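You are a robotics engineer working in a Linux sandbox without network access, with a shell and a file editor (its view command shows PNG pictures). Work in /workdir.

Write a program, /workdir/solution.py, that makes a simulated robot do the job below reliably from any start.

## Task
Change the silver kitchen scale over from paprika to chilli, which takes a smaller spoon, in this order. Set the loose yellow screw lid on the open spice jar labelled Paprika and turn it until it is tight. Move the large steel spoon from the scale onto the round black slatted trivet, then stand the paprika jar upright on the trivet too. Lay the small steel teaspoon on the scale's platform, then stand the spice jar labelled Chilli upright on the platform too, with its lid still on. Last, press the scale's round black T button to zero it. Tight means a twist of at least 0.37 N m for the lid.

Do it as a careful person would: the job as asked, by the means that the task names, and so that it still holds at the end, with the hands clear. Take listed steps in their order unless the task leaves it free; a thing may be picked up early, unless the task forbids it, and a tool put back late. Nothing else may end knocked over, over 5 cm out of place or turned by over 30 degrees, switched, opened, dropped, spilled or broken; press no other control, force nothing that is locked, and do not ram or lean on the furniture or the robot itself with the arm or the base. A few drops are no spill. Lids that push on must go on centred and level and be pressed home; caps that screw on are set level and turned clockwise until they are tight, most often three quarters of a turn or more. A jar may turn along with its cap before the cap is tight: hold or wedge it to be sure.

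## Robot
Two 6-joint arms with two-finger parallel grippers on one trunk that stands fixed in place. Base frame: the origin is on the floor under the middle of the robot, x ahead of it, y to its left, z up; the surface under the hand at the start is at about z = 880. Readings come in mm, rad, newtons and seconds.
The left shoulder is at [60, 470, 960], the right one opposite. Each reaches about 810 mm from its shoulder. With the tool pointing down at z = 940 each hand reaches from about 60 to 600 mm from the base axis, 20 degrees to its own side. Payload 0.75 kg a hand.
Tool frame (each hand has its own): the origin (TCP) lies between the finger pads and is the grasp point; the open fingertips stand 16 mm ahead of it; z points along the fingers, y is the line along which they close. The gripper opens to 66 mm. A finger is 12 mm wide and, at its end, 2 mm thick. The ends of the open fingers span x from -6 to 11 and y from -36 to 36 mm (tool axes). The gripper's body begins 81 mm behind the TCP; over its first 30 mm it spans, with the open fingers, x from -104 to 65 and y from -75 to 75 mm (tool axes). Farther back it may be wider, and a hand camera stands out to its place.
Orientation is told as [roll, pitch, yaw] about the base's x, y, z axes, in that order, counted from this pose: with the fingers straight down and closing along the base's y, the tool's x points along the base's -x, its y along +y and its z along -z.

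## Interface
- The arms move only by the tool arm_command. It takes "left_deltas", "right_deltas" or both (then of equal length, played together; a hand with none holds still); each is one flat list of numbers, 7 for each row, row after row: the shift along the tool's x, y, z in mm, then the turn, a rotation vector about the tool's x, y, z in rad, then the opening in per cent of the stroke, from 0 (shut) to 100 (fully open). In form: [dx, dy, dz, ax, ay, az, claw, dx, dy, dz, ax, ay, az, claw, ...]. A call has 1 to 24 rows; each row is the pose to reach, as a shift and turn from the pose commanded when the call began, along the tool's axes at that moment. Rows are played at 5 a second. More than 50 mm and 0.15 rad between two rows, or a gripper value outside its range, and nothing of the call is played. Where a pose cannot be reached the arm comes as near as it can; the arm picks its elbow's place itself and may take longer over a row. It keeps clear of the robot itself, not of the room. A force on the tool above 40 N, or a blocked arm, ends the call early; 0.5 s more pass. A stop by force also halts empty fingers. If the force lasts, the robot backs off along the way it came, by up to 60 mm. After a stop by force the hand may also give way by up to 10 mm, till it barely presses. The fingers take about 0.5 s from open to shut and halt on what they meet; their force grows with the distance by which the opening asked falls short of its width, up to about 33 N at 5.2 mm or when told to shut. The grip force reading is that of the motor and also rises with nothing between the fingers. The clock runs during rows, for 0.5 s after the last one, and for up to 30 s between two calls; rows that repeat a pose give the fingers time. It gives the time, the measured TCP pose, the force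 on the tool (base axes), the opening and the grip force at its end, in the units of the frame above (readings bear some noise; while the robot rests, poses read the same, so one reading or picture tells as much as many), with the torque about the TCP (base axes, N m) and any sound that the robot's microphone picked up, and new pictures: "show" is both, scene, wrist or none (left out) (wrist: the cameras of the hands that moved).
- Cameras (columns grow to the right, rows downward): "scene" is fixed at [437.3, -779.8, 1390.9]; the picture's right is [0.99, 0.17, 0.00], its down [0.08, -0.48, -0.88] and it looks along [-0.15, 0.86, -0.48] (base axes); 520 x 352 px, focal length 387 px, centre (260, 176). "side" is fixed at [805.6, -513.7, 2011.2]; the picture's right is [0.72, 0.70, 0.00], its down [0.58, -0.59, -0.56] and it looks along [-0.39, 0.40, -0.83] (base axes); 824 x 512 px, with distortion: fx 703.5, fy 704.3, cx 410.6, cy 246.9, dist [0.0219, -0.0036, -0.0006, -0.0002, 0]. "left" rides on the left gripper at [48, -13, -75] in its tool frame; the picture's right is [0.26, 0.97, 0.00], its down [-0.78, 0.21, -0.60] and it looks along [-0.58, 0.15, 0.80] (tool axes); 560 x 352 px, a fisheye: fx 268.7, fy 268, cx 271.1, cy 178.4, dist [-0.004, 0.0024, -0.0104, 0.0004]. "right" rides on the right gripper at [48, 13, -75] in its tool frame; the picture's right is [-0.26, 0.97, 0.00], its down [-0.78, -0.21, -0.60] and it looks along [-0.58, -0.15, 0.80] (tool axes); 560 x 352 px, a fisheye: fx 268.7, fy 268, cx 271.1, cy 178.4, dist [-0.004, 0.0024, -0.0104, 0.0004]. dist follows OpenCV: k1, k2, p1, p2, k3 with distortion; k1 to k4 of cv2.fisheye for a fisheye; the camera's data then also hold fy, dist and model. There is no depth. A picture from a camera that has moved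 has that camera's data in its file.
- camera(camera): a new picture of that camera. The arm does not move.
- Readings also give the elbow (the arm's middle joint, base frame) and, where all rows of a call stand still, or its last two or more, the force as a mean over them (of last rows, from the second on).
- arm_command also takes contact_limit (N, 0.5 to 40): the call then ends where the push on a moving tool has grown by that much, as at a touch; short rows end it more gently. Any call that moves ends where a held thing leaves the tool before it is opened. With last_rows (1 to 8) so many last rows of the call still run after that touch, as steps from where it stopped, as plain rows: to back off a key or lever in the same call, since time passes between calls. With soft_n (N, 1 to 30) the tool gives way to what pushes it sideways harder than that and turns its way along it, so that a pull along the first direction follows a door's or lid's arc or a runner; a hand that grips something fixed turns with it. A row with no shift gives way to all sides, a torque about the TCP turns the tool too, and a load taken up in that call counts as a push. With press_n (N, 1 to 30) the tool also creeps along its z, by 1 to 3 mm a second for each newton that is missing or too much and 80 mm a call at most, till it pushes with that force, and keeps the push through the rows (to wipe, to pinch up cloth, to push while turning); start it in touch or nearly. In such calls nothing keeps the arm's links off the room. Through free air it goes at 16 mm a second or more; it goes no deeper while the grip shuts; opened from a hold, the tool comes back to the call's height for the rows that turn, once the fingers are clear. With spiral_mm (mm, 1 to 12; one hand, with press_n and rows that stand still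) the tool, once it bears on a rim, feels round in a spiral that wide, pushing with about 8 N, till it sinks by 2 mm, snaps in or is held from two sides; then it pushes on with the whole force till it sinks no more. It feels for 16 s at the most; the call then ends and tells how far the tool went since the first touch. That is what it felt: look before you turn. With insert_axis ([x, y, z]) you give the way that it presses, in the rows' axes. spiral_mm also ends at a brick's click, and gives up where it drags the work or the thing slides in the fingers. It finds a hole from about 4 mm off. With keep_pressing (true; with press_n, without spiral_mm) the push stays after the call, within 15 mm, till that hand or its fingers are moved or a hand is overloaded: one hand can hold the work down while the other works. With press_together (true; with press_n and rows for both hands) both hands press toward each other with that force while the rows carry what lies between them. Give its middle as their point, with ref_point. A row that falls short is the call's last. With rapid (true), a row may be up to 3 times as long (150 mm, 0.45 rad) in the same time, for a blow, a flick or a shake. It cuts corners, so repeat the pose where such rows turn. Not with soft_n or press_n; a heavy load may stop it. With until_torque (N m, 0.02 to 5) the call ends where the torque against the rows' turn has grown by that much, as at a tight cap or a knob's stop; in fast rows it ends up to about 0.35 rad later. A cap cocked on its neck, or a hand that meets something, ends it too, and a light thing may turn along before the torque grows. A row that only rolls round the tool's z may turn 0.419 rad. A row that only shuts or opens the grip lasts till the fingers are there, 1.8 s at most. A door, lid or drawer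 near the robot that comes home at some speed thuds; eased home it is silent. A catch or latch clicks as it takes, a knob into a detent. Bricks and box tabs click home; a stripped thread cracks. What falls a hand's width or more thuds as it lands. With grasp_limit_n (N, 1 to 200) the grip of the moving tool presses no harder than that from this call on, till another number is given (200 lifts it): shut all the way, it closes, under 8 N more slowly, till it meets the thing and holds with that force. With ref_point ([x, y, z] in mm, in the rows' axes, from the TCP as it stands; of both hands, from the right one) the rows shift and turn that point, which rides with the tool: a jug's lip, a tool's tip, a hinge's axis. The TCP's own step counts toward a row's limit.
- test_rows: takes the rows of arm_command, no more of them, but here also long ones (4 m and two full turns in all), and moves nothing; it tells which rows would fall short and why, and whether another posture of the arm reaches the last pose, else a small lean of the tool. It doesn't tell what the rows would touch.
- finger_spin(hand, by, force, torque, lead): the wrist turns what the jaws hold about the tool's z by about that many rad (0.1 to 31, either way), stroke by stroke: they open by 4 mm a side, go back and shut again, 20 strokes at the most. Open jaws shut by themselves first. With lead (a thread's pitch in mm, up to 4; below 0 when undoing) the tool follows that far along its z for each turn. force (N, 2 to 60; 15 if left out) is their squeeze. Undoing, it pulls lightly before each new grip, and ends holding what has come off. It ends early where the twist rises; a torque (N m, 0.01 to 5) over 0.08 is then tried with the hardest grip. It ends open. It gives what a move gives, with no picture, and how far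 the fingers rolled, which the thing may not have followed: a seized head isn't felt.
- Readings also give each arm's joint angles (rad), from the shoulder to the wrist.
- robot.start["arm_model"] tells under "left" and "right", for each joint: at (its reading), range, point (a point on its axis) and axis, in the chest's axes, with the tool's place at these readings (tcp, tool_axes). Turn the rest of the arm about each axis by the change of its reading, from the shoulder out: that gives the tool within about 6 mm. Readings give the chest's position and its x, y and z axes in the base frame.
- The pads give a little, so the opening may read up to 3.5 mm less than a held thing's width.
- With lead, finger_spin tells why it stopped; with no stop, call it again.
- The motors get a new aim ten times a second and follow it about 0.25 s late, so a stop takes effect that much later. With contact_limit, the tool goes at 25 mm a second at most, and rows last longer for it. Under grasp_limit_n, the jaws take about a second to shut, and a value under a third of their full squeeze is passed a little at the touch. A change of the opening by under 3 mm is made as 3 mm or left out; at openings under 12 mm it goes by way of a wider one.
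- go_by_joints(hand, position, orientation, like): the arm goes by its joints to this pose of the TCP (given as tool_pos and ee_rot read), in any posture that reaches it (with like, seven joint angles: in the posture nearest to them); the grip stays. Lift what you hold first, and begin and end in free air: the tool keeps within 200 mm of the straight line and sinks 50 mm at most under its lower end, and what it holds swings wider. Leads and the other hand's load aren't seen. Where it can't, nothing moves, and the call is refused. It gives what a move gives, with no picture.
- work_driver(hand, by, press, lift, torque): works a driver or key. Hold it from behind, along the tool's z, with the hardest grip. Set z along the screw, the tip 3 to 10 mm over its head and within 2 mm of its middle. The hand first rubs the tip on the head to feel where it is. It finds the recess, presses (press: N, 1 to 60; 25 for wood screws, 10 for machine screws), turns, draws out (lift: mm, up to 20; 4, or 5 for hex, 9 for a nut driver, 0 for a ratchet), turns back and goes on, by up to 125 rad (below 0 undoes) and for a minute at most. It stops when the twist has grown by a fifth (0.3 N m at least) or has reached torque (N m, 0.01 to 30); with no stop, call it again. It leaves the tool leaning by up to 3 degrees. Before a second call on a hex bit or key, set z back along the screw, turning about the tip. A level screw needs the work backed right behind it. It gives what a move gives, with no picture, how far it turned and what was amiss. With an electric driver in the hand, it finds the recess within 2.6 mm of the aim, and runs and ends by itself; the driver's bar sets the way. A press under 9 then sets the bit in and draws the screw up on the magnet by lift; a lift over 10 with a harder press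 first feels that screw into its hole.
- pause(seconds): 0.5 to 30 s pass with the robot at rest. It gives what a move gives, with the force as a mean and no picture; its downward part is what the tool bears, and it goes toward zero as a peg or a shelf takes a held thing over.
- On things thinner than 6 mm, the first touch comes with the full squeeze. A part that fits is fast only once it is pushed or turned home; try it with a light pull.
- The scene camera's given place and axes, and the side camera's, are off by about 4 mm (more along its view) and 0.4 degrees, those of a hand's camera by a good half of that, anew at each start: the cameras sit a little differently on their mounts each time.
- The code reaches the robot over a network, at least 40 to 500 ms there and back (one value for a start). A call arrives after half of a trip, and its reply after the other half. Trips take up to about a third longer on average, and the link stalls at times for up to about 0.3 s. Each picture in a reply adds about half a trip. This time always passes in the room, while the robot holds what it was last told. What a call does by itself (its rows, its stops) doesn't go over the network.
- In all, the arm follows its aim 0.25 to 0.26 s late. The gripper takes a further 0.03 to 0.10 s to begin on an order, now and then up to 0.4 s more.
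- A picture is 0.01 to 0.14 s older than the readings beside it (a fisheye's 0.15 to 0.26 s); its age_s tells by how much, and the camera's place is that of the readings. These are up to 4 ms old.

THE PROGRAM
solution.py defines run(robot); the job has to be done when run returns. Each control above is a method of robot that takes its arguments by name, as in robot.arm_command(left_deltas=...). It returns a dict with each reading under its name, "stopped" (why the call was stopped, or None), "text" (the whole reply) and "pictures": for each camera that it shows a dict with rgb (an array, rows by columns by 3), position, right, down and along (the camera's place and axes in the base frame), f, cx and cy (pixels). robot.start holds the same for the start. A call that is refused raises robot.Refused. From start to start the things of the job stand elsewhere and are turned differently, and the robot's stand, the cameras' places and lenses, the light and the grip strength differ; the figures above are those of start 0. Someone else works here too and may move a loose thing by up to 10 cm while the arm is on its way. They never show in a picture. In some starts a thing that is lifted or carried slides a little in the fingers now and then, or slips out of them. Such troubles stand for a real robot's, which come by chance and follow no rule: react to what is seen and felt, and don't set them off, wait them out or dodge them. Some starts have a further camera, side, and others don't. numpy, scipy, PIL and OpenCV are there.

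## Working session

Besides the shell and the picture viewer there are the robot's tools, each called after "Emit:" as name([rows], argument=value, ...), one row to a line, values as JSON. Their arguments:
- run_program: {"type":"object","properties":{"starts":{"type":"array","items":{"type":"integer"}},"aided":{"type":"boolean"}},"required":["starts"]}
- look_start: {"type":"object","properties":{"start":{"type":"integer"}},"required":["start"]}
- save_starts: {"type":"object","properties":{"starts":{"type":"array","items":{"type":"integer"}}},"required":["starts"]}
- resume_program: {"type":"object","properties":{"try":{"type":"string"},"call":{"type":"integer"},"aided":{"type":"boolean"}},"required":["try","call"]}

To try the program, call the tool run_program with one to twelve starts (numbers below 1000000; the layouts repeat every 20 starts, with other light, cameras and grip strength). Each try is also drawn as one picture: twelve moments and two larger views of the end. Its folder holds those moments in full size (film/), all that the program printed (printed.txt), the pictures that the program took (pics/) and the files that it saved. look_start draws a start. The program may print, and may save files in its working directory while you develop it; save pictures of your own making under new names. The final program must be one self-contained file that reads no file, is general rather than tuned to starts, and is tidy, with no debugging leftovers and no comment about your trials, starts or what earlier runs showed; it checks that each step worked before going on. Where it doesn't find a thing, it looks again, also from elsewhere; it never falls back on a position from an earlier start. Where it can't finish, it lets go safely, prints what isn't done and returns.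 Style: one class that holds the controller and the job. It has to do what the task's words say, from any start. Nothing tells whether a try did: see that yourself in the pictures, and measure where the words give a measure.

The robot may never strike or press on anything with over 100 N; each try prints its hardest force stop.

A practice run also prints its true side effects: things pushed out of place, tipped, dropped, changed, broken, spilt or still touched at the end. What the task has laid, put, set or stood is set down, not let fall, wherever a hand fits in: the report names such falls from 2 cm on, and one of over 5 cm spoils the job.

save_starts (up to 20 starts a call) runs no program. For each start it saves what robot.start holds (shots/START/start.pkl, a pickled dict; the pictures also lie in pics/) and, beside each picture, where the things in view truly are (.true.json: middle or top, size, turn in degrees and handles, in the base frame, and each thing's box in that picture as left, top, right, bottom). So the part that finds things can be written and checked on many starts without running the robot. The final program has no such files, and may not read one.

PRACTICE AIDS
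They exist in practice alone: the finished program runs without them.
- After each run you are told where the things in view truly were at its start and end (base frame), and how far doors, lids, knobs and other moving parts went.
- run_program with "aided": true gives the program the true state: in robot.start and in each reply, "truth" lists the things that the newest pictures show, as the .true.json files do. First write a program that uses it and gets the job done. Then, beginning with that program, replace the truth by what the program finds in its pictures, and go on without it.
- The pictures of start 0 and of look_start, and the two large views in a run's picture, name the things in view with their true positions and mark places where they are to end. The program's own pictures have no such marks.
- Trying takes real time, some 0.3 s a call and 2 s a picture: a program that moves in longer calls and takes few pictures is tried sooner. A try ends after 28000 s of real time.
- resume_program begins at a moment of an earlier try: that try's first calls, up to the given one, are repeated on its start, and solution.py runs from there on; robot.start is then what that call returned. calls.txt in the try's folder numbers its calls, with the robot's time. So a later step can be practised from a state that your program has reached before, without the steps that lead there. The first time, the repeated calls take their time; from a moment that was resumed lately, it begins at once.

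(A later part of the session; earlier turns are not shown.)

View /workdir/tmp/a.png

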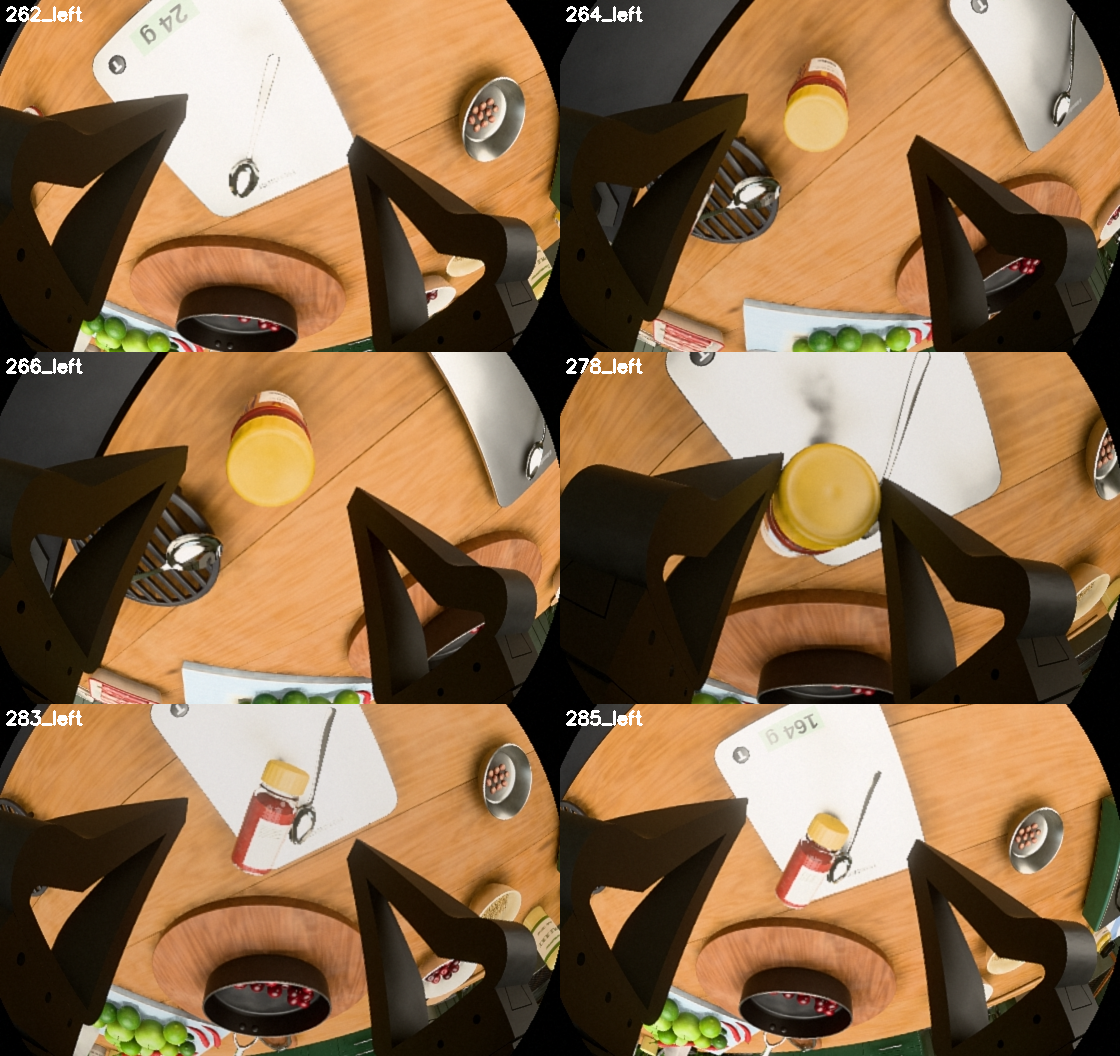

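```bash
cd /workdir; cat src/a_things.py; cat src/a_geom.py; cat dv.py build.sh final.sh full.py
```

```text
# ------------------------------------------------- things and the room between

def make_thing(name, kind, size=1.0):
    """A thing of the job. Its place is the middle of its foot; of the counter, scale and trivet, of the top.

    In its own axes, `blocks` are upright blocks (offset, half length, half width, rounding, top) that
    enclose it, `skin` are points on it, `hold` is where it is gripped and `pad` the tool's point for that.
    `claw` is the opening to approach it with and `width` the range of the gap when it is held. It is `lost`
    while it has to be looked for, and `faint` if it was missed at a place where it then turned out to be.
    """
    thing = SimpleNamespace(name=name, kind=kind, size=size, place=None, yaw=0.0, claw=100.0, lost=False, faint=False)
    if kind == "counter":
        thing.blocks = [(1000, 1000, 2000, 0, 0)]
    elif kind == "scale":
        thing.blocks = [(0, *(SCALE_HALF - 15), 15, 0)]
    elif kind == "trivet":
        thing.blocks = [(0, 0, 0, TRIVET_RADIUS, 0)]
    elif kind == "spoon":
        u = np.r_[np.linspace(-94, 30, 9), 42, 62, 82, 93]
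        half, height = spoon_shape(u)
        thing.skin = size * np.vstack([np.c_[u, side * half, z] for side in (1, -1) for z in (0 * u, height + 3)])
        thing.blocks = [size * np.array(block) for block in ((-28, 61, 0, 6, 17), (62, 13, 0, 20, 18))]
        thing.hold, thing.pad, thing.width, thing.claw = (-22 * size, 0, 1.2), (3, 0, 16), (3.0, 14.0), 55.0
    else:
        radius = LID_RADIUS if kind == "lid" else JAR_RADIUS
        thing.skin = np.vstack([ring(UP * z, radius, 12) for z in np.linspace(0, size, 2 if kind == "lid" else 5)])
        thing.blocks = [(0, 0, 0, radius, size)]
        thing.hold, thing.pad = ((0, 0, 12), (2, 0, 9)) if kind == "lid" else ((0, 0, 62), (2, 0, 6))
        thing.width = (2 * LID_RADIUS - 5, 2 * radius + 3)
    return thing


def remake(thing, kind, size):
    vars(thing).update(vars(make_thing(thing.name, kind, size)), place=thing.place)


def moved(thing, place, yaw, slack):
    """Whether a pose is more than `slack` mm from a thing's, or for a spoon, at an angle to it."""
    return np.linalg.norm(place - thing.place) > slack or thing.kind == "spoon" and abs(wrap(yaw - thing.yaw)) > 0.2


def rests_on(thing, middle, yaw, half):
    """Whether a thing's foot is on the square of this half width about a middle."""
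    offset = thing.place - middle
    return abs(offset[2]) < 1 and abs(offset @ heading(yaw)) < half and abs(offset @ heading(yaw + math.pi / 2)) < half


def block_distances(points, thing):
    """For each of a thing's blocks, how far points are beside it and how far above it."""
    offsets = points - thing.place
    u, v = offsets @ heading(thing.yaw), offsets @ heading(thing.yaw + math.pi / 2)
    for middle, length, width, rounding, top in thing.blocks:
        du, dv = abs(u - middle) - length, abs(v) - width
        aside = np.hypot(np.maximum(du, 0), np.maximum(dv, 0)) + np.minimum(np.maximum(du, dv), 0) - rounding
        yield aside, offsets[..., 2] - top


def beside(points, thing):
    """How far points are outside a thing's outline, as seen from above."""
    return np.min([aside for aside, _ in block_distances(points, thing)], axis=0)


def room(points, things, level):
    """For each set of points, their least distance from the things that rise above a level."""
    least = np.full(points.shape[:-2], 100.0)
    for thing in things:
        if thing.place[2] + max(block[4] for block in thing.blocks) > level + 1:
            for aside, above in block_distances(points, thing):
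                least = np.minimum(least, np.maximum(aside, above).min(-1))
    return least


def lift_needed(points, things, margin):
    """For each set of points, how far it has to rise to pass over the things that are within a margin of it."""
    return np.max([np.where(aside < margin, CLEARANCE - above, -100).max(-1)
                   for thing in things for aside, above in block_distances(points, thing)], axis=0)


def hand_points(gap):
    """Points on the fingers, the gripper's body, its cameras and the wrist, in tool axes."""
    z = np.array([16, 6, -4, -20, -38, -56, -70.0])
    front, back, thick = (np.interp(-z, [-16, 4, 56, 81], ends) for ends in ([-3, -9, -26, -36], [9, 13, 25, 25], [2, 9, 30, 42]))
    parts = [np.c_[x, side * (gap / 2 + y), z] for x in (front, back) for y in (0 * z, thick) for side in (1, -1)]
    for xs, ys, z in (((-36, -3, 30), np.linspace(-75, 75, 7), -81), ((-104, -82, -60), (-24, 0, 24), -81),
                      ((48, 65), (-30, 0, 30), -68), ((-50, 0, 50), (-45, 0, 45), -150), ((-45, 45), (-45, 45), -230)):
        parts.append([(x, y, z) for x in xs for y in ys])
    return np.vstack(parts)


def carried(stances, points):
    """Where points given in tool axes are at each stance."""
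    return stances[..., None, :3] + points @ np.swapaxes(tool_axes(stances), -1, -2)


def gripping(thing, place, thing_yaw, yaw, lean):
    """The stances that grip a thing at a place, for arrays of its headings and the hand's yaws and leans."""
    thing_yaw, yaw, lean = np.broadcast_arrays(thing_yaw, yaw, lean)
    stance = np.stack([0 * yaw, 0 * yaw, 6 * abs(np.sin(lean)) * (thing.kind == "spoon"), yaw, lean], -1)
    stance[..., :3] += in_axes(place, thing_yaw, *thing.hold) - tool_axes(stance) @ thing.pad
    return stance


def wrist_offset(arm, stances):
    return stances[..., :3] - 200 * tool_axes(stances)[..., 2] - arm.point[1]


def wrist_turn(arm, stances):
    """How far the hand is turned from the arm's own heading."""
    return wrap(stances[..., 3] - bearing(wrist_offset(arm, stances)))


def unwound(arm, stance):
    """The stance with its yaw counted the way that the wrist turns to it."""
    return np.r_[stance[:3], bearing(wrist_offset(arm, stance)) + wrist_turn(arm, stance), stance[4]]


def within_reach(arm, stances, slack=0.0):
    """Which stances the arm takes with ease; `slack` allows so many more mm of stretch and degrees of wrist."""
    span, turned = np.linalg.norm(wrist_offset(arm, stances), axis=-1), wrist_turn(arm, stances)
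    return ((span > 190 - slack) & (span < REACH + slack) & (abs(turned) < (155 + slack) * DEG)
            & (stances[..., 4] * np.cos(turned) > -(16 + slack / 3) * DEG))


def drawn_back(stances, distance):
    """The stances drawn back along the fingers."""
    stances = stances.copy()
    stances[..., :3] -= tool_axes(stances)[..., 2] * distance
    return stances


def hovering(arm, stances, behind=0.0):
    """Where a hand starts down to these stances; from a little behind that its camera sees more."""
    z = np.maximum(stances[..., 2:3] + 100, TRAVEL)
    stances = drawn_back(stances, (z - stances[..., 2:3]) / np.cos(stances[..., 4:]))
    stances[..., :3] -= behind * heading(stances[..., 3])
    return raised(arm, stances, z[..., 0])


def raised(arm, stances, z):
    """The stances taken to a height, and drawn toward the shoulder where that would be out of reach."""
    stances = stances.copy()
    stances[..., 2] = z
    offset = wrist_offset(arm, stances)
    most = np.sqrt((REACH - 3) ** 2 - offset[..., 2:] ** 2)
    stances[..., :2] -= unit(offset[..., :2]) * np.maximum(np.linalg.norm(offset[..., :2], axis=-1, keepdims=True) - most, 0)
    return stances
"""Change the kitchen scale over from paprika to chilli.

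The arms are soft and their readings are off, so the hand cameras first map the counter's wood grain;
each later picture is matched to that map, which tells where the hand truly is. Things are found in the
same pictures by their colours and outlines, and heights are felt with the joints' torques.
Lengths are in mm, angles in rad, places in the base frame. A stance is (x, y, z, yaw, lean) of a tool.
"""
import math
from types import SimpleNamespace

import cv2
import numpy as np
from scipy.linalg import block_diag
from scipy.ndimage import maximum_filter1d, median
from scipy.spatial.transform import Rotation

HANDS = ("left", "right")
JOINTS = [0, 1, 3, 4, 5, 6]             # the readings carry a dummy third joint
UP = np.array([0.0, 0.0, 1.0])
DOWN = np.diag([-1.0, 1.0, -1.0])       # tool axes with the fingers straight down
TABLE = 880.0
DEG = math.pi / 180
MM_PER_CLAW = 0.66                      # the gap between the fingers for each per cent of the stroke
REACH = 592.0                           # from the shoulder to the wrist, short of a straight elbow
CLEARANCE = 18.0                        # by which a carried thing passes over what is under it
TRAVEL = TABLE + 155                    # at this height an empty hand passes over everything

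# Sizes of the things, in mm.
LID_RADIUS, LID_HEIGHT = 19.5, 18.0
JAR_RADIUS, NECK_RADIUS, JAR_HEIGHT, SPICE_LEVEL, CLOSED_HEIGHT = 21.5, 16.6, 100.0, 62.0, 103.0
SEATED_HEIGHT = 106.5                   # with the lid set on but not yet screwed down
TEASPOON = 0.74                         # its size, as a share of the large spoon's
SCALE_HALF, SCALE_TOP = np.array([110.0, 85.0]), TABLE + 18
BUTTON = (-86.0, -55.0, 3.0)            # in the scale's axes, as is the platform's middle
PLATFORM = (18.0, 0.0)
TRIVET_RADIUS, TRIVET_TOP, SLAT_PITCH = 90.0, TABLE + 18, 20.0

# Twists on the lid, in N m: what to aim for, and the least that is tight for sure, the wrist's friction allowed for.
FIRM_TWIST, LEAST_TWIST = 0.62, 0.5

# Torques of the shoulder and the elbow, in N m, at which they slip against their friction: rising, sinking.
SLIP_UP, SLIP_DOWN = np.array([-3.2, -1.9]), np.array([2.0, 1.8])

# The map of the counter's wood grain: corner, cell size and cell counts.
MAP_CORNER = np.array([170.0, -520.0])
MAP_CELL = 1.25
MAP_SHAPE = (380, 900)

# From where the right hand surveys the counter: x, y, height over it, yaw and lean in degrees. The left mirrors it.
OUTLOOKS = ((250, -280, 240, 0, -5), (255, -120, 210, 10, 0), (430, -230, 220, 150, 0), (340, -330, 240, 70, 10))

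# The visible edges of an open finger, in tool axes.
FINGER_CORNERS = np.array([[12.3, 42.0, -4.3], [8.0, 33.0, 16.0], [-2.0, 33.0, 16.0], [-12.3, 35.8, -14.3]])
# Corners of a finger as the hand's camera sees it, with y counted from its pad.
FINGER_HULL = np.array([[8, 0, 17], [-2, 0, 17], [-36, 8, -81], [0, 45, -81], [25, 28, -56], [13, 10, -4.0]])

# Spread of an arm's calibration: joint zeros, sag of shoulder, elbow and wrist,
# shift and turn of the hand, height of the base; then of one pose about it.
CALIBRATION_SPREAD = np.r_[[2.5 * DEG] * 6, [0.7 * DEG] * 3, [0.7] * 3, [0.3 * DEG] * 3, 3.0]
POSE_SPREAD = np.r_[[1.0] * 3, [0.25 * DEG] * 3]


# ---------------------------------------------------------------- geometry

def turn(vector):
    """Rotation matrix of a rotation vector."""
    return cv2.Rodrigues(np.asarray(vector, float))[0]


def turn_vector(matrix):
    return Rotation.from_matrix(matrix).as_rotvec()


def nearest_rotation(matrix):
    u, _, v = np.linalg.svd(np.asarray(matrix, float))
    return u @ v


def unit(vector):
    return vector / np.linalg.norm(vector, axis=-1, keepdims=True)


def wrap(angle, period=2 * math.pi):
    return (angle + period / 2) % period - period / 2


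def heading(angle):
    return np.stack([np.cos(angle), np.sin(angle), np.zeros_like(angle, float)], -1)


def bearing(vector):
    return np.arctan2(vector[..., 1], vector[..., 0])


def at_height(point, z):
    return np.array([point[0], point[1], z], float)


def apart(a, b):
    """Distance between two points as seen from above."""
    return math.hypot(a[0] - b[0], a[1] - b[1])


def tool_axes(stance):
    """Tool axes for stances (x, y, z, yaw, lean): the fingers lean from straight down toward the heading yaw."""
    ahead, aside, lean = heading(stance[..., 3]), heading(stance[..., 3] + math.pi / 2), stance[..., 4:]
    return np.stack([-ahead * np.cos(lean) - UP * np.sin(lean), aside, ahead * np.sin(lean) - UP * np.cos(lean)], -1)


def shifted(stance, shift):
    return stance + np.r_[shift, 0, 0]


def between(stances, stride):
    """Stances along straight legs through the given ones, at most `stride` mm and 0.1 rad apart."""
    legs = []
    for a, b in zip(stances, stances[1:]):
        count = math.ceil(max(np.linalg.norm(b[:3] - a[:3]) / stride, np.linalg.norm(b[3:] - a[3:]) / 0.1, 1))
        legs.append(np.linspace(a, b, count + 1)[1:])
    return np.vstack(legs)


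def angle_about(axis, a, b):
    cross = (axis[0] * (a[1] * b[2] - a[2] * b[1]) + axis[1] * (a[2] * b[0] - a[0] * b[2])
             + axis[2] * (a[0] * b[1] - a[1] * b[0]))
    return math.atan2(cross, a @ b - (a @ axis) * (b @ axis))


# -------------------------------------------------------------- kinematics

def make_arm(start, hand):
    model = start["arm_model"][hand]
    chest, origin = np.array(start["chest axes"], float).T, np.array(start["chest position"], float)
    picture = start["pictures"][hand]
    axes = Rotation.from_euler("xyz", start[hand + "_ee_rot"]).as_matrix() @ DOWN
    camera = nearest_rotation(np.array([picture[k] for k in ("right", "down", "along")]).T)
    return SimpleNamespace(
        hand=hand, at=np.array(model["at"])[JOINTS], range=np.array(model["range"])[JOINTS],
        point=np.array(model["point"])[JOINTS] @ chest.T + origin,
        axis=unit(np.array(model["axis"])[JOINTS] @ chest.T),
        tcp=chest @ model["tcp"] + origin, axes=nearest_rotation(chest @ np.array(model["tool_axes"]).T),
        camera_place=axes.T @ (picture["position"] - np.array(start[hand + "_tool_pos"])),
        camera_axes=axes.T @ camera, calibration=np.zeros(len(CALIBRATION_SPREAD)),
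        residue=np.zeros(6), claw=100.0, held=None, load=None, aim=None, ways=np.zeros(6), adrift=True,
        twist=0.0, lean=0.0, parked=False, steadying=False)


def chain(arm, q):
    """Nominal tool place and axes at the joint angles q, and each joint's point and axis."""
    rotation, shift, points, axes = np.eye(3), np.zeros(3), [], []
    for point, axis, angle in zip(arm.point, arm.axis, q - arm.at):
        points.append(rotation @ point + shift)
        axes.append(rotation @ axis)
        rotation = rotation @ turn(axis * angle)
        shift = points[-1] - rotation @ point
    return rotation @ arm.tcp + shift, rotation @ arm.axes, np.array(points), np.array(axes)


def unchain(arm, place, axes, near, margin=0.0):
    """Nominal joint angles nearest to `near` for a tool pose, or None if there are none."""
    whole, axis = axes @ arm.axes.T, arm.axis
    upper, fore = arm.point[2] - arm.point[1], arm.point[4] - arm.point[2]
    wrist = place + whole @ (arm.point[4] - arm.tcp) - arm.point[1]
    lengths = np.linalg.norm(upper), np.linalg.norm(fore)
    if np.linalg.norm(wrist) > sum(lengths) - 0.5 - 100 * margin:
        return None
    waist = angle_about(axis[0], upper + fore, wrist)
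    bend = angle_about(axis[2], upper, fore)
    cosine = (wrist @ wrist - upper @ upper - fore @ fore) / (2 * lengths[0] * lengths[1])
    elbow = math.copysign(math.acos(max(cosine, -1)), bend) - bend
    shoulder = angle_about(axis[1], upper + turn(axis[2] * elbow) @ fore, turn(-axis[0] * waist) @ wrist)
    rest = (turn(axis[0] * waist) @ turn(axis[1] * shoulder) @ turn(axis[2] * elbow)).T @ whole
    found = []
    for sign in (1, -1):
        pitch = sign * math.acos(np.clip(axis[3] @ rest @ axis[5], -1, 1)) - angle_about(axis[4], axis[3], axis[5])
        roll = angle_about(axis[3], turn(axis[4] * pitch) @ axis[5], rest @ axis[5])
        spin = angle_about(axis[5], axis[4], (turn(axis[3] * roll) @ turn(axis[4] * pitch)).T @ rest @ axis[4])
        q = wrap(arm.at + [waist, shoulder, elbow, roll, pitch, spin])
        if np.all(q > arm.range[:, 0] + margin) and np.all(q < arm.range[:, 1] - margin):
            found.append(q)
    return min(found, key=lambda q: np.abs(q - near)[:5].sum(), default=None)


def dead_band(arm, q):
    """Middle and half width of the band in which the command may lead each joint without moving it."""
    place, _, points, _ = chain(arm, q)
    lever = apart((points[2] + points[4] + place) / 3, points[1])
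    return (np.array([0, 0.275 - 0.00315 * lever, 0.2, 0, 0, 0]) * DEG,
            np.array([0.07, 0.55 + 0.00085 * lever, 0.27, 0.05, 0.17, 0.22]) * DEG)


def calibrated(arm, q):
    """True tool pose at the joint readings q, and how it changes with the calibration."""
    x = arm.calibration
    place, _, points, axes = chain(arm, q)
    load = np.zeros((6, 3))
    for column, (joint, middle, span) in enumerate(((1, (points[2] + points[4] + place) / 3, 400.0),
                                                    (2, (points[4] + place) / 2, 300.0), (4, place, 400.0))):
        load[joint, column] = -np.cross(axes[joint], middle - points[joint])[2] / span
    place, tool, points, axes = chain(arm, q + x[:6] + load @ x[6:9])
    joints = np.vstack([np.cross(axes, place - points).T, axes.T])
    slope = np.hstack([joints, joints @ load, block_diag(tool, tool), np.r_[UP, 0, 0, 0][:, None]])
    return place + tool @ x[9:12] + UP * x[15], tool @ turn(x[12:15]), slope


def true_pose(arm, q, residue=None):
    place, axes, _ = calibrated(arm, q)
    residue = arm.residue if residue is None else residue
    return place + residue[:3], turn(residue[3:]) @ axes


def joints_for(arm, place, axes, near):
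    """Joint readings close to `near` at which the tool truly has this pose, or None."""
    q = near
    for _ in range(4):
        nominal, true = chain(arm, q), true_pose(arm, q)
        q = unchain(arm, place - true[0] + nominal[0], nominal[1] @ true[1].T @ axes, q)
        if q is None:
            break
    return q


# ----------------------------------------------------------------- cameras

def make_view(picture, arm, q, gap):
    return SimpleNamespace(
        rgb=picture["rgb"], focal=np.array([picture["f"], picture.get("fy", picture["f"])]),
        centre=np.array([picture["cx"], picture["cy"]]), lens=[float(k) for k in picture["dist"]],
        arm=arm, q=q, gap=gap, residue=np.zeros(6), place=None, axes=None, tool=None)


def pose_view(view):
    """Place a view's camera by its arm's calibration and the view's own residue."""
    view.tool = place, axes = true_pose(view.arm, view.q, view.residue)
    view.place, view.axes = place + axes @ view.arm.camera_place, axes @ view.arm.camera_axes


def lens_factor(view, angle):
    k, square = view.lens, angle * angle
    return 1 + square * (k[0] + square * (k[1] + square * (k[2] + square * k[3])))


def project(view, points):
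    """Pixels at which the fisheye shows these points."""
    local = (points - view.place) @ view.axes
    radius = np.hypot(local[..., 0], local[..., 1]) + 1e-9
    angle = np.minimum(np.arctan2(radius, local[..., 2]), 1.4)
    return local[..., :2] * (angle * lens_factor(view, angle) / radius)[..., None] * view.focal + view.centre


def on_plane(view, z):
    """For each pixel, where it looks at the plane at height z."""
    flat = (np.indices(view.rgb.shape[:2])[::-1].transpose(1, 2, 0) - view.centre) / view.focal
    angle = radius = np.linalg.norm(flat, axis=-1, keepdims=True) + 1e-9
    for _ in range(2):
        angle = radius / lens_factor(view, angle)
    ways = np.concatenate([flat * np.sin(angle) / radius, np.cos(angle)], -1) @ view.axes.T
    return view.place + ways * (z - view.place[2]) / np.minimum(ways[..., 2:], -0.01)


def sample(image, pixels, outside=0, smooth=cv2.INTER_LINEAR):
    return cv2.remap(image, pixels.astype(np.float32), None, smooth, borderValue=[outside] * 4)


def plane_grid(corner, shape, cell, z):
    x, y = (corner[k] + cell * np.arange(shape[k]) for k in (0, 1))
    return np.stack(np.broadcast_arrays(x[:, None], y[None, :], float(z)), -1)


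def blur(image, sigma):
    return cv2.GaussianBlur(image, (0, 0), sigma)


def masked_blur(image, mask, sigma):
    return blur(image * mask, sigma) / (blur(mask, sigma) + 1e-4)


def shrink(mask, size):
    return cv2.erode(mask.astype(np.uint8), np.ones((size, size)), borderValue=0) > 0


def grow(mask, size):
    return cv2.dilate(mask.astype(np.uint8), np.ones((size, size))) > 0


def read_colours(view):
    """Log brightness, and the two log colour ratios taken relative to the counter's wood."""
    log = np.log(blur(view.rgb.astype(np.float32), 0.7) + 4)
    red, warm, light = log[..., 0] - log[..., 1], log[..., 1] - log[..., 2], log[..., 1]
    likely = (red > 0.15) & (red < 0.7) & (warm > 0.3) & (warm < 1.5) & (log[..., 0] > 4.2)
    usual = [np.median(c[likely]) for c in (red, warm, light)] if likely.sum() > 500 else [0.4, 0.8, 4.9]
    view.red, view.warm, view.light, view.usual = red - usual[0], warm - usual[1], light - usual[2], usual
    wood = (abs(view.red) < 0.12) & (abs(view.warm) < 0.3) & (abs(view.light) < 0.55)
    view.wood = cv2.morphologyEx(wood.astype(np.uint8), cv2.MORPH_CLOSE, np.ones((3, 3))) > 0


# ----------------------------------------------------------- the grain map

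def grain_of(view):
    """A view's wood grain laid out on the map's cells, with a weight for each cell."""
    grid = plane_grid(MAP_CORNER, MAP_SHAPE, MAP_CELL, TABLE)
    pixels = project(view, grid)
    pixel_size = ((grid - view.place) ** 2).sum(-1) / max(view.place[2] - TABLE, 1) / view.focal[0]
    mask = ((sample(shrink(view.wood, 5).astype(np.float32), pixels) > 0.99) & (pixel_size < 3.2)).astype(np.float32)
    light = np.log(view.rgb[..., :2].astype(np.float32).sum(-1) + 10)
    flat = np.where(pixel_size < 0.7, sample(blur(light, 1.0), pixels), sample(light, pixels, smooth=cv2.INTER_CUBIC))
    band = masked_blur(flat, mask, 0.9) - masked_blur(flat, mask, 3.5)
    band = np.clip(band / np.sqrt(masked_blur(band * band, mask, 8) + 1e-5), -2.5, 2.5) * mask
    return band, (mask / np.maximum(pixel_size, 1.0) ** 3).astype(np.float32)


def match_grain(first, second, reach, step, half=15):
    """Points of one grain picture and where the other shows them, within `reach` cells."""
    size = 2 * half + 1
    cover = [cv2.blur((weight > 0).astype(np.float32), (size, size)) for _, weight in (first, second)]
    padded, pairs = np.pad(second[0], reach + half), []
    for i in range(half, MAP_SHAPE[0] - half, step):
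        for j in range(half, MAP_SHAPE[1] - half, step):
            if cover[0][i, j] < 0.6 or cover[1][i, j] < 0.5:
                continue
            patch = first[0][i - half:i + half + 1, j - half:j + half + 1]
            window = padded[i:i + size + 2 * reach, j:j + size + 2 * reach]
            score = cv2.matchTemplate(window, patch, cv2.TM_CCORR) / ((patch * patch).sum() + 1e-3)
            a, b = np.unravel_index(score.argmax(), score.shape)
            if min(a, b) < 1 or max(a, b) >= 2 * reach or score[a, b] < 0.35:
                continue
            s = score[a - 1:a + 2, b - 1:b + 2]
            mixed = (s[2, 2] + s[0, 0] - s[0, 2] - s[2, 0]) / 4
            curve = -np.array([[s[2, 1] + s[0, 1] - 2 * s[1, 1], mixed], [mixed, s[1, 2] + s[1, 0] - 2 * s[1, 1]]])
            if np.linalg.det(curve) > 1e-5:
                fine = np.clip(np.linalg.solve(curve, [s[2, 1] - s[0, 1], s[1, 2] - s[1, 0]]) / 2, -1, 1)
                pairs.append([[i, j], [i + a - reach + fine[0], j + b - reach + fine[1]]])
    flat = np.reshape(pairs, (-1, 2, 2)) * MAP_CELL + MAP_CORNER
    points = np.concatenate([flat, np.full((len(flat), 2, 1), TABLE)], -1)
    return points[:, 0], points[:, 1]


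def sight_lines(view, points):
    return unit((points - view.place) @ view.axes)


def on_counter(view, lines):
    """Where sight lines meet the counter, and how that changes with the tool's pose."""
    ways = lines @ view.axes.T
    points = view.place + ways * ((TABLE - view.place[2]) / ways[:, 2])[:, None]
    slide = np.eye(3)[:2] - (ways[:, :2] / ways[:, 2:])[:, :, None] * UP
    return points[:, :2], np.concatenate([slide, np.cross((points - view.tool[0])[:, None], slide)], -1)


# ------------------------------------------------------------ fitting outlines

def find_steps(image, pixels, normals, reach):
    """Along each normal, the offset and size of the image's steepest fall within `reach` pixels."""
    offsets = np.arange(-reach - 1, reach + 1.01, 0.5)
    profile = sample(image, pixels[:, None] + normals[:, None] * offsets[:, None], np.nan)
    fall = np.nan_to_num(profile[:, :-2] - profile[:, 2:])
    best = fall[:, 1:-1].argmax(1) + 1
    before, peak, after = (fall[np.arange(len(fall)), best + k] for k in (-1, 0, 1))
    fine = np.clip((before - after) / np.minimum(before - 2 * peak + after, -1e-6) / 2, -0.5, 0.5)
    size = np.where((peak >= before) & (peak >= after), peak, 0)
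    return offsets[best + 1] + 0.5 * fine, np.where(np.isnan(profile).any(1), -1, size)


def fit_outline(outline, guess, spread, images, reaches, least_step):
    """Fit the parameters of an outline to the edges in some pictures.

    outline(parameters) gives, for each picture, the outline's pixels and pixels just outside
    them; the pictures are brighter inside. Gives the parameters and the share of points that fit.
    """
    guess, spread = np.array(guess, float), np.array(spread, float)
    x = guess.copy()
    for reach in reaches:
        drawn = outline(x)
        normals = [unit(outside - pixels) for pixels, outside in drawn]
        found = [find_steps(image, pixels, n, reach) for image, (pixels, _), n in zip(images, drawn, normals)]
        miss, step = (np.concatenate(part) for part in zip(*found))
        slope = np.array([np.concatenate([((moved[0] - base[0]) * n).sum(1)
                                          for moved, base, n in zip(outline(x + nudge), drawn, normals)])
                          for nudge in np.diag(spread * 0.01)]).T * 100
        change = np.zeros(len(x))
        for tolerance in (max(reach / 2, 0.7), max(reach / 4, 0.7), max(reach / 8, 0.7)):
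            weight = (step > least_step) / (1 + ((miss - slope @ change) / tolerance) ** 2) ** 2 / tolerance ** 2
            change = np.linalg.solve(slope.T @ (slope * weight[:, None]) + np.eye(len(x)),
                                     slope.T @ (miss * weight) + (guess - x) / spread)
        x = x + change * spread
    fitting = (step > least_step) & (abs(miss - slope @ change) < 1.2)
    return x, float(fitting.sum() / max((step >= 0).sum(), 0.7 * len(step)))


def fit_mount(views):
    """The hand camera's place on the tool, from the open fingers' edges in its pictures."""
    probe = SimpleNamespace(**vars(views[0]))
    probe.axes, along = probe.arm.camera_axes, np.linspace(0.15, 0.85, 14)[:, None]

    def outline(place):
        probe.place, pixels, outside = place, [], []
        for side in (1, -1):
            corners = project(probe, FINGER_CORNERS * [1, side, 1])
            for first, second in zip(corners, corners[1:]):
                normal = unit(second - first)[::-1] * [1, -1]
                pixels.append(first + along * (second - first))
                outside.append(pixels[-1] + normal * np.sign(normal @ (first - corners.mean(0))))
        return [(np.vstack(pixels), np.vstack(outside))]

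    image = np.median([np.sqrt(blur(view.rgb[..., 0].astype(np.float32), 0.5)) for view in views], axis=0)
    return fit_outline(outline, probe.arm.camera_place, [2.5] * 3, [-image], (14, 10, 6, 3, 2, 2), 0.5)
from lib import *
import glob,json
def load(run):
    D=pickle.load(open(f'runs/{run}/log.pkl','rb'))
    for v in D['views']: read_colours(v);read_materials(v);hand_shadow(v,getattr(v,'load',None))
    return D
def truth(n):
    T={}
    for f in glob.glob(f'shots/{n%20}/pics/*.true.json'):
        for t in json.load(open(f))['things']:
            c=t.get('centre',t.get('top'));k=t['name']
            if k=='spice jar': k='paprika' if c[2]>940 else 'chilli'
            if k=='lid' and c[2]>900: continue
            T[k]=(np.array(c),t.get('yaw',0)*DEG)
    return T
def patch(v,c,ex,ey,w,h,s=3,grid=10):
    a=(np.arange(int(w*s))/s-w/2);b=(h/2-np.arange(int(h*s))/s)
    G=np.array(c)+a[None,:,None]*ex+b[:,None,None]*ey
    im=sample(v.rgb,project(v,G),smooth=cv2.INTER_CUBIC)[:,:,::-1].copy()
    if grid:
        for i in np.arange(-(w//2//grid)*grid,w/2,grid):
            for j in np.arange(-(h//2//grid)*grid,h/2,grid):
                cv2.circle(im,(int((i+w/2)*s),int((h/2-j)*s)),1,(255,0,0) if i%50 and j%50 else (255,255,0),-1)
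    return im
def tile(ims,cols,name='tmp/a.png'):
    H=max(i.shape[0] for i in ims);W=max(i.shape[1] for i in ims);rows=(len(ims)+cols-1)//cols
    M=np.zeros((rows*H,cols*W,3),np.uint8)
    for k,im in enumerate(ims):
        if im.ndim==2: im=im[...,None]
        M[k//cols*H:k//cols*H+im.shape[0],k%cols*W:k%cols*W+im.shape[1]]=im
    cv2.imwrite(name,M)
def crop(v,c,mm,layers,pts=None,size=260):
    px=project(v,np.array(c,float));R=max(int(268*mm/np.linalg.norm(c-v.place)),4);out=[]
    for L in layers:
        if L.ndim==2: L=np.dstack([np.clip(np.nan_to_num(L,nan=0.3)*255,0,255).astype(np.uint8)]*3)
        else: L=L[:,:,::-1]
        k=size/(2*R);M=np.array([[k,0,size/2-k*px[0]],[0,k,size/2-k*px[1]]])
        im=cv2.warpAffine(np.ascontiguousarray(L),M,(size,size),flags=cv2.INTER_CUBIC)
        if pts is not None:
            for q in pts: cv2.circle(im,tuple(np.round((q-px)*k+size/2).astype(int)),1,(255,100,0),-1)
        out.append(im)
    return np.vstack(out)
#!/bin/bash
# build.sh experiment.py : development build
cd /workdir; cat src/[a-y]_*.py src/z_dev.py $1 > solution.py; cat src/[a-y]_*.py src/z_dev.py > lib.py; python3 -c "import solution"
#!/bin/bash
cd /workdir; (cat src/[a-y]_*.py | grep -vE '^\s*note\('; printf '\n\ndef run(robot):\n    ScaleChangeover(robot).do_job()\n') > solution.py; python3 -c "import solution"; grep -c 'note(' solution.py; wc -l solution.py
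def experiment(s):
    s.do_job()
```

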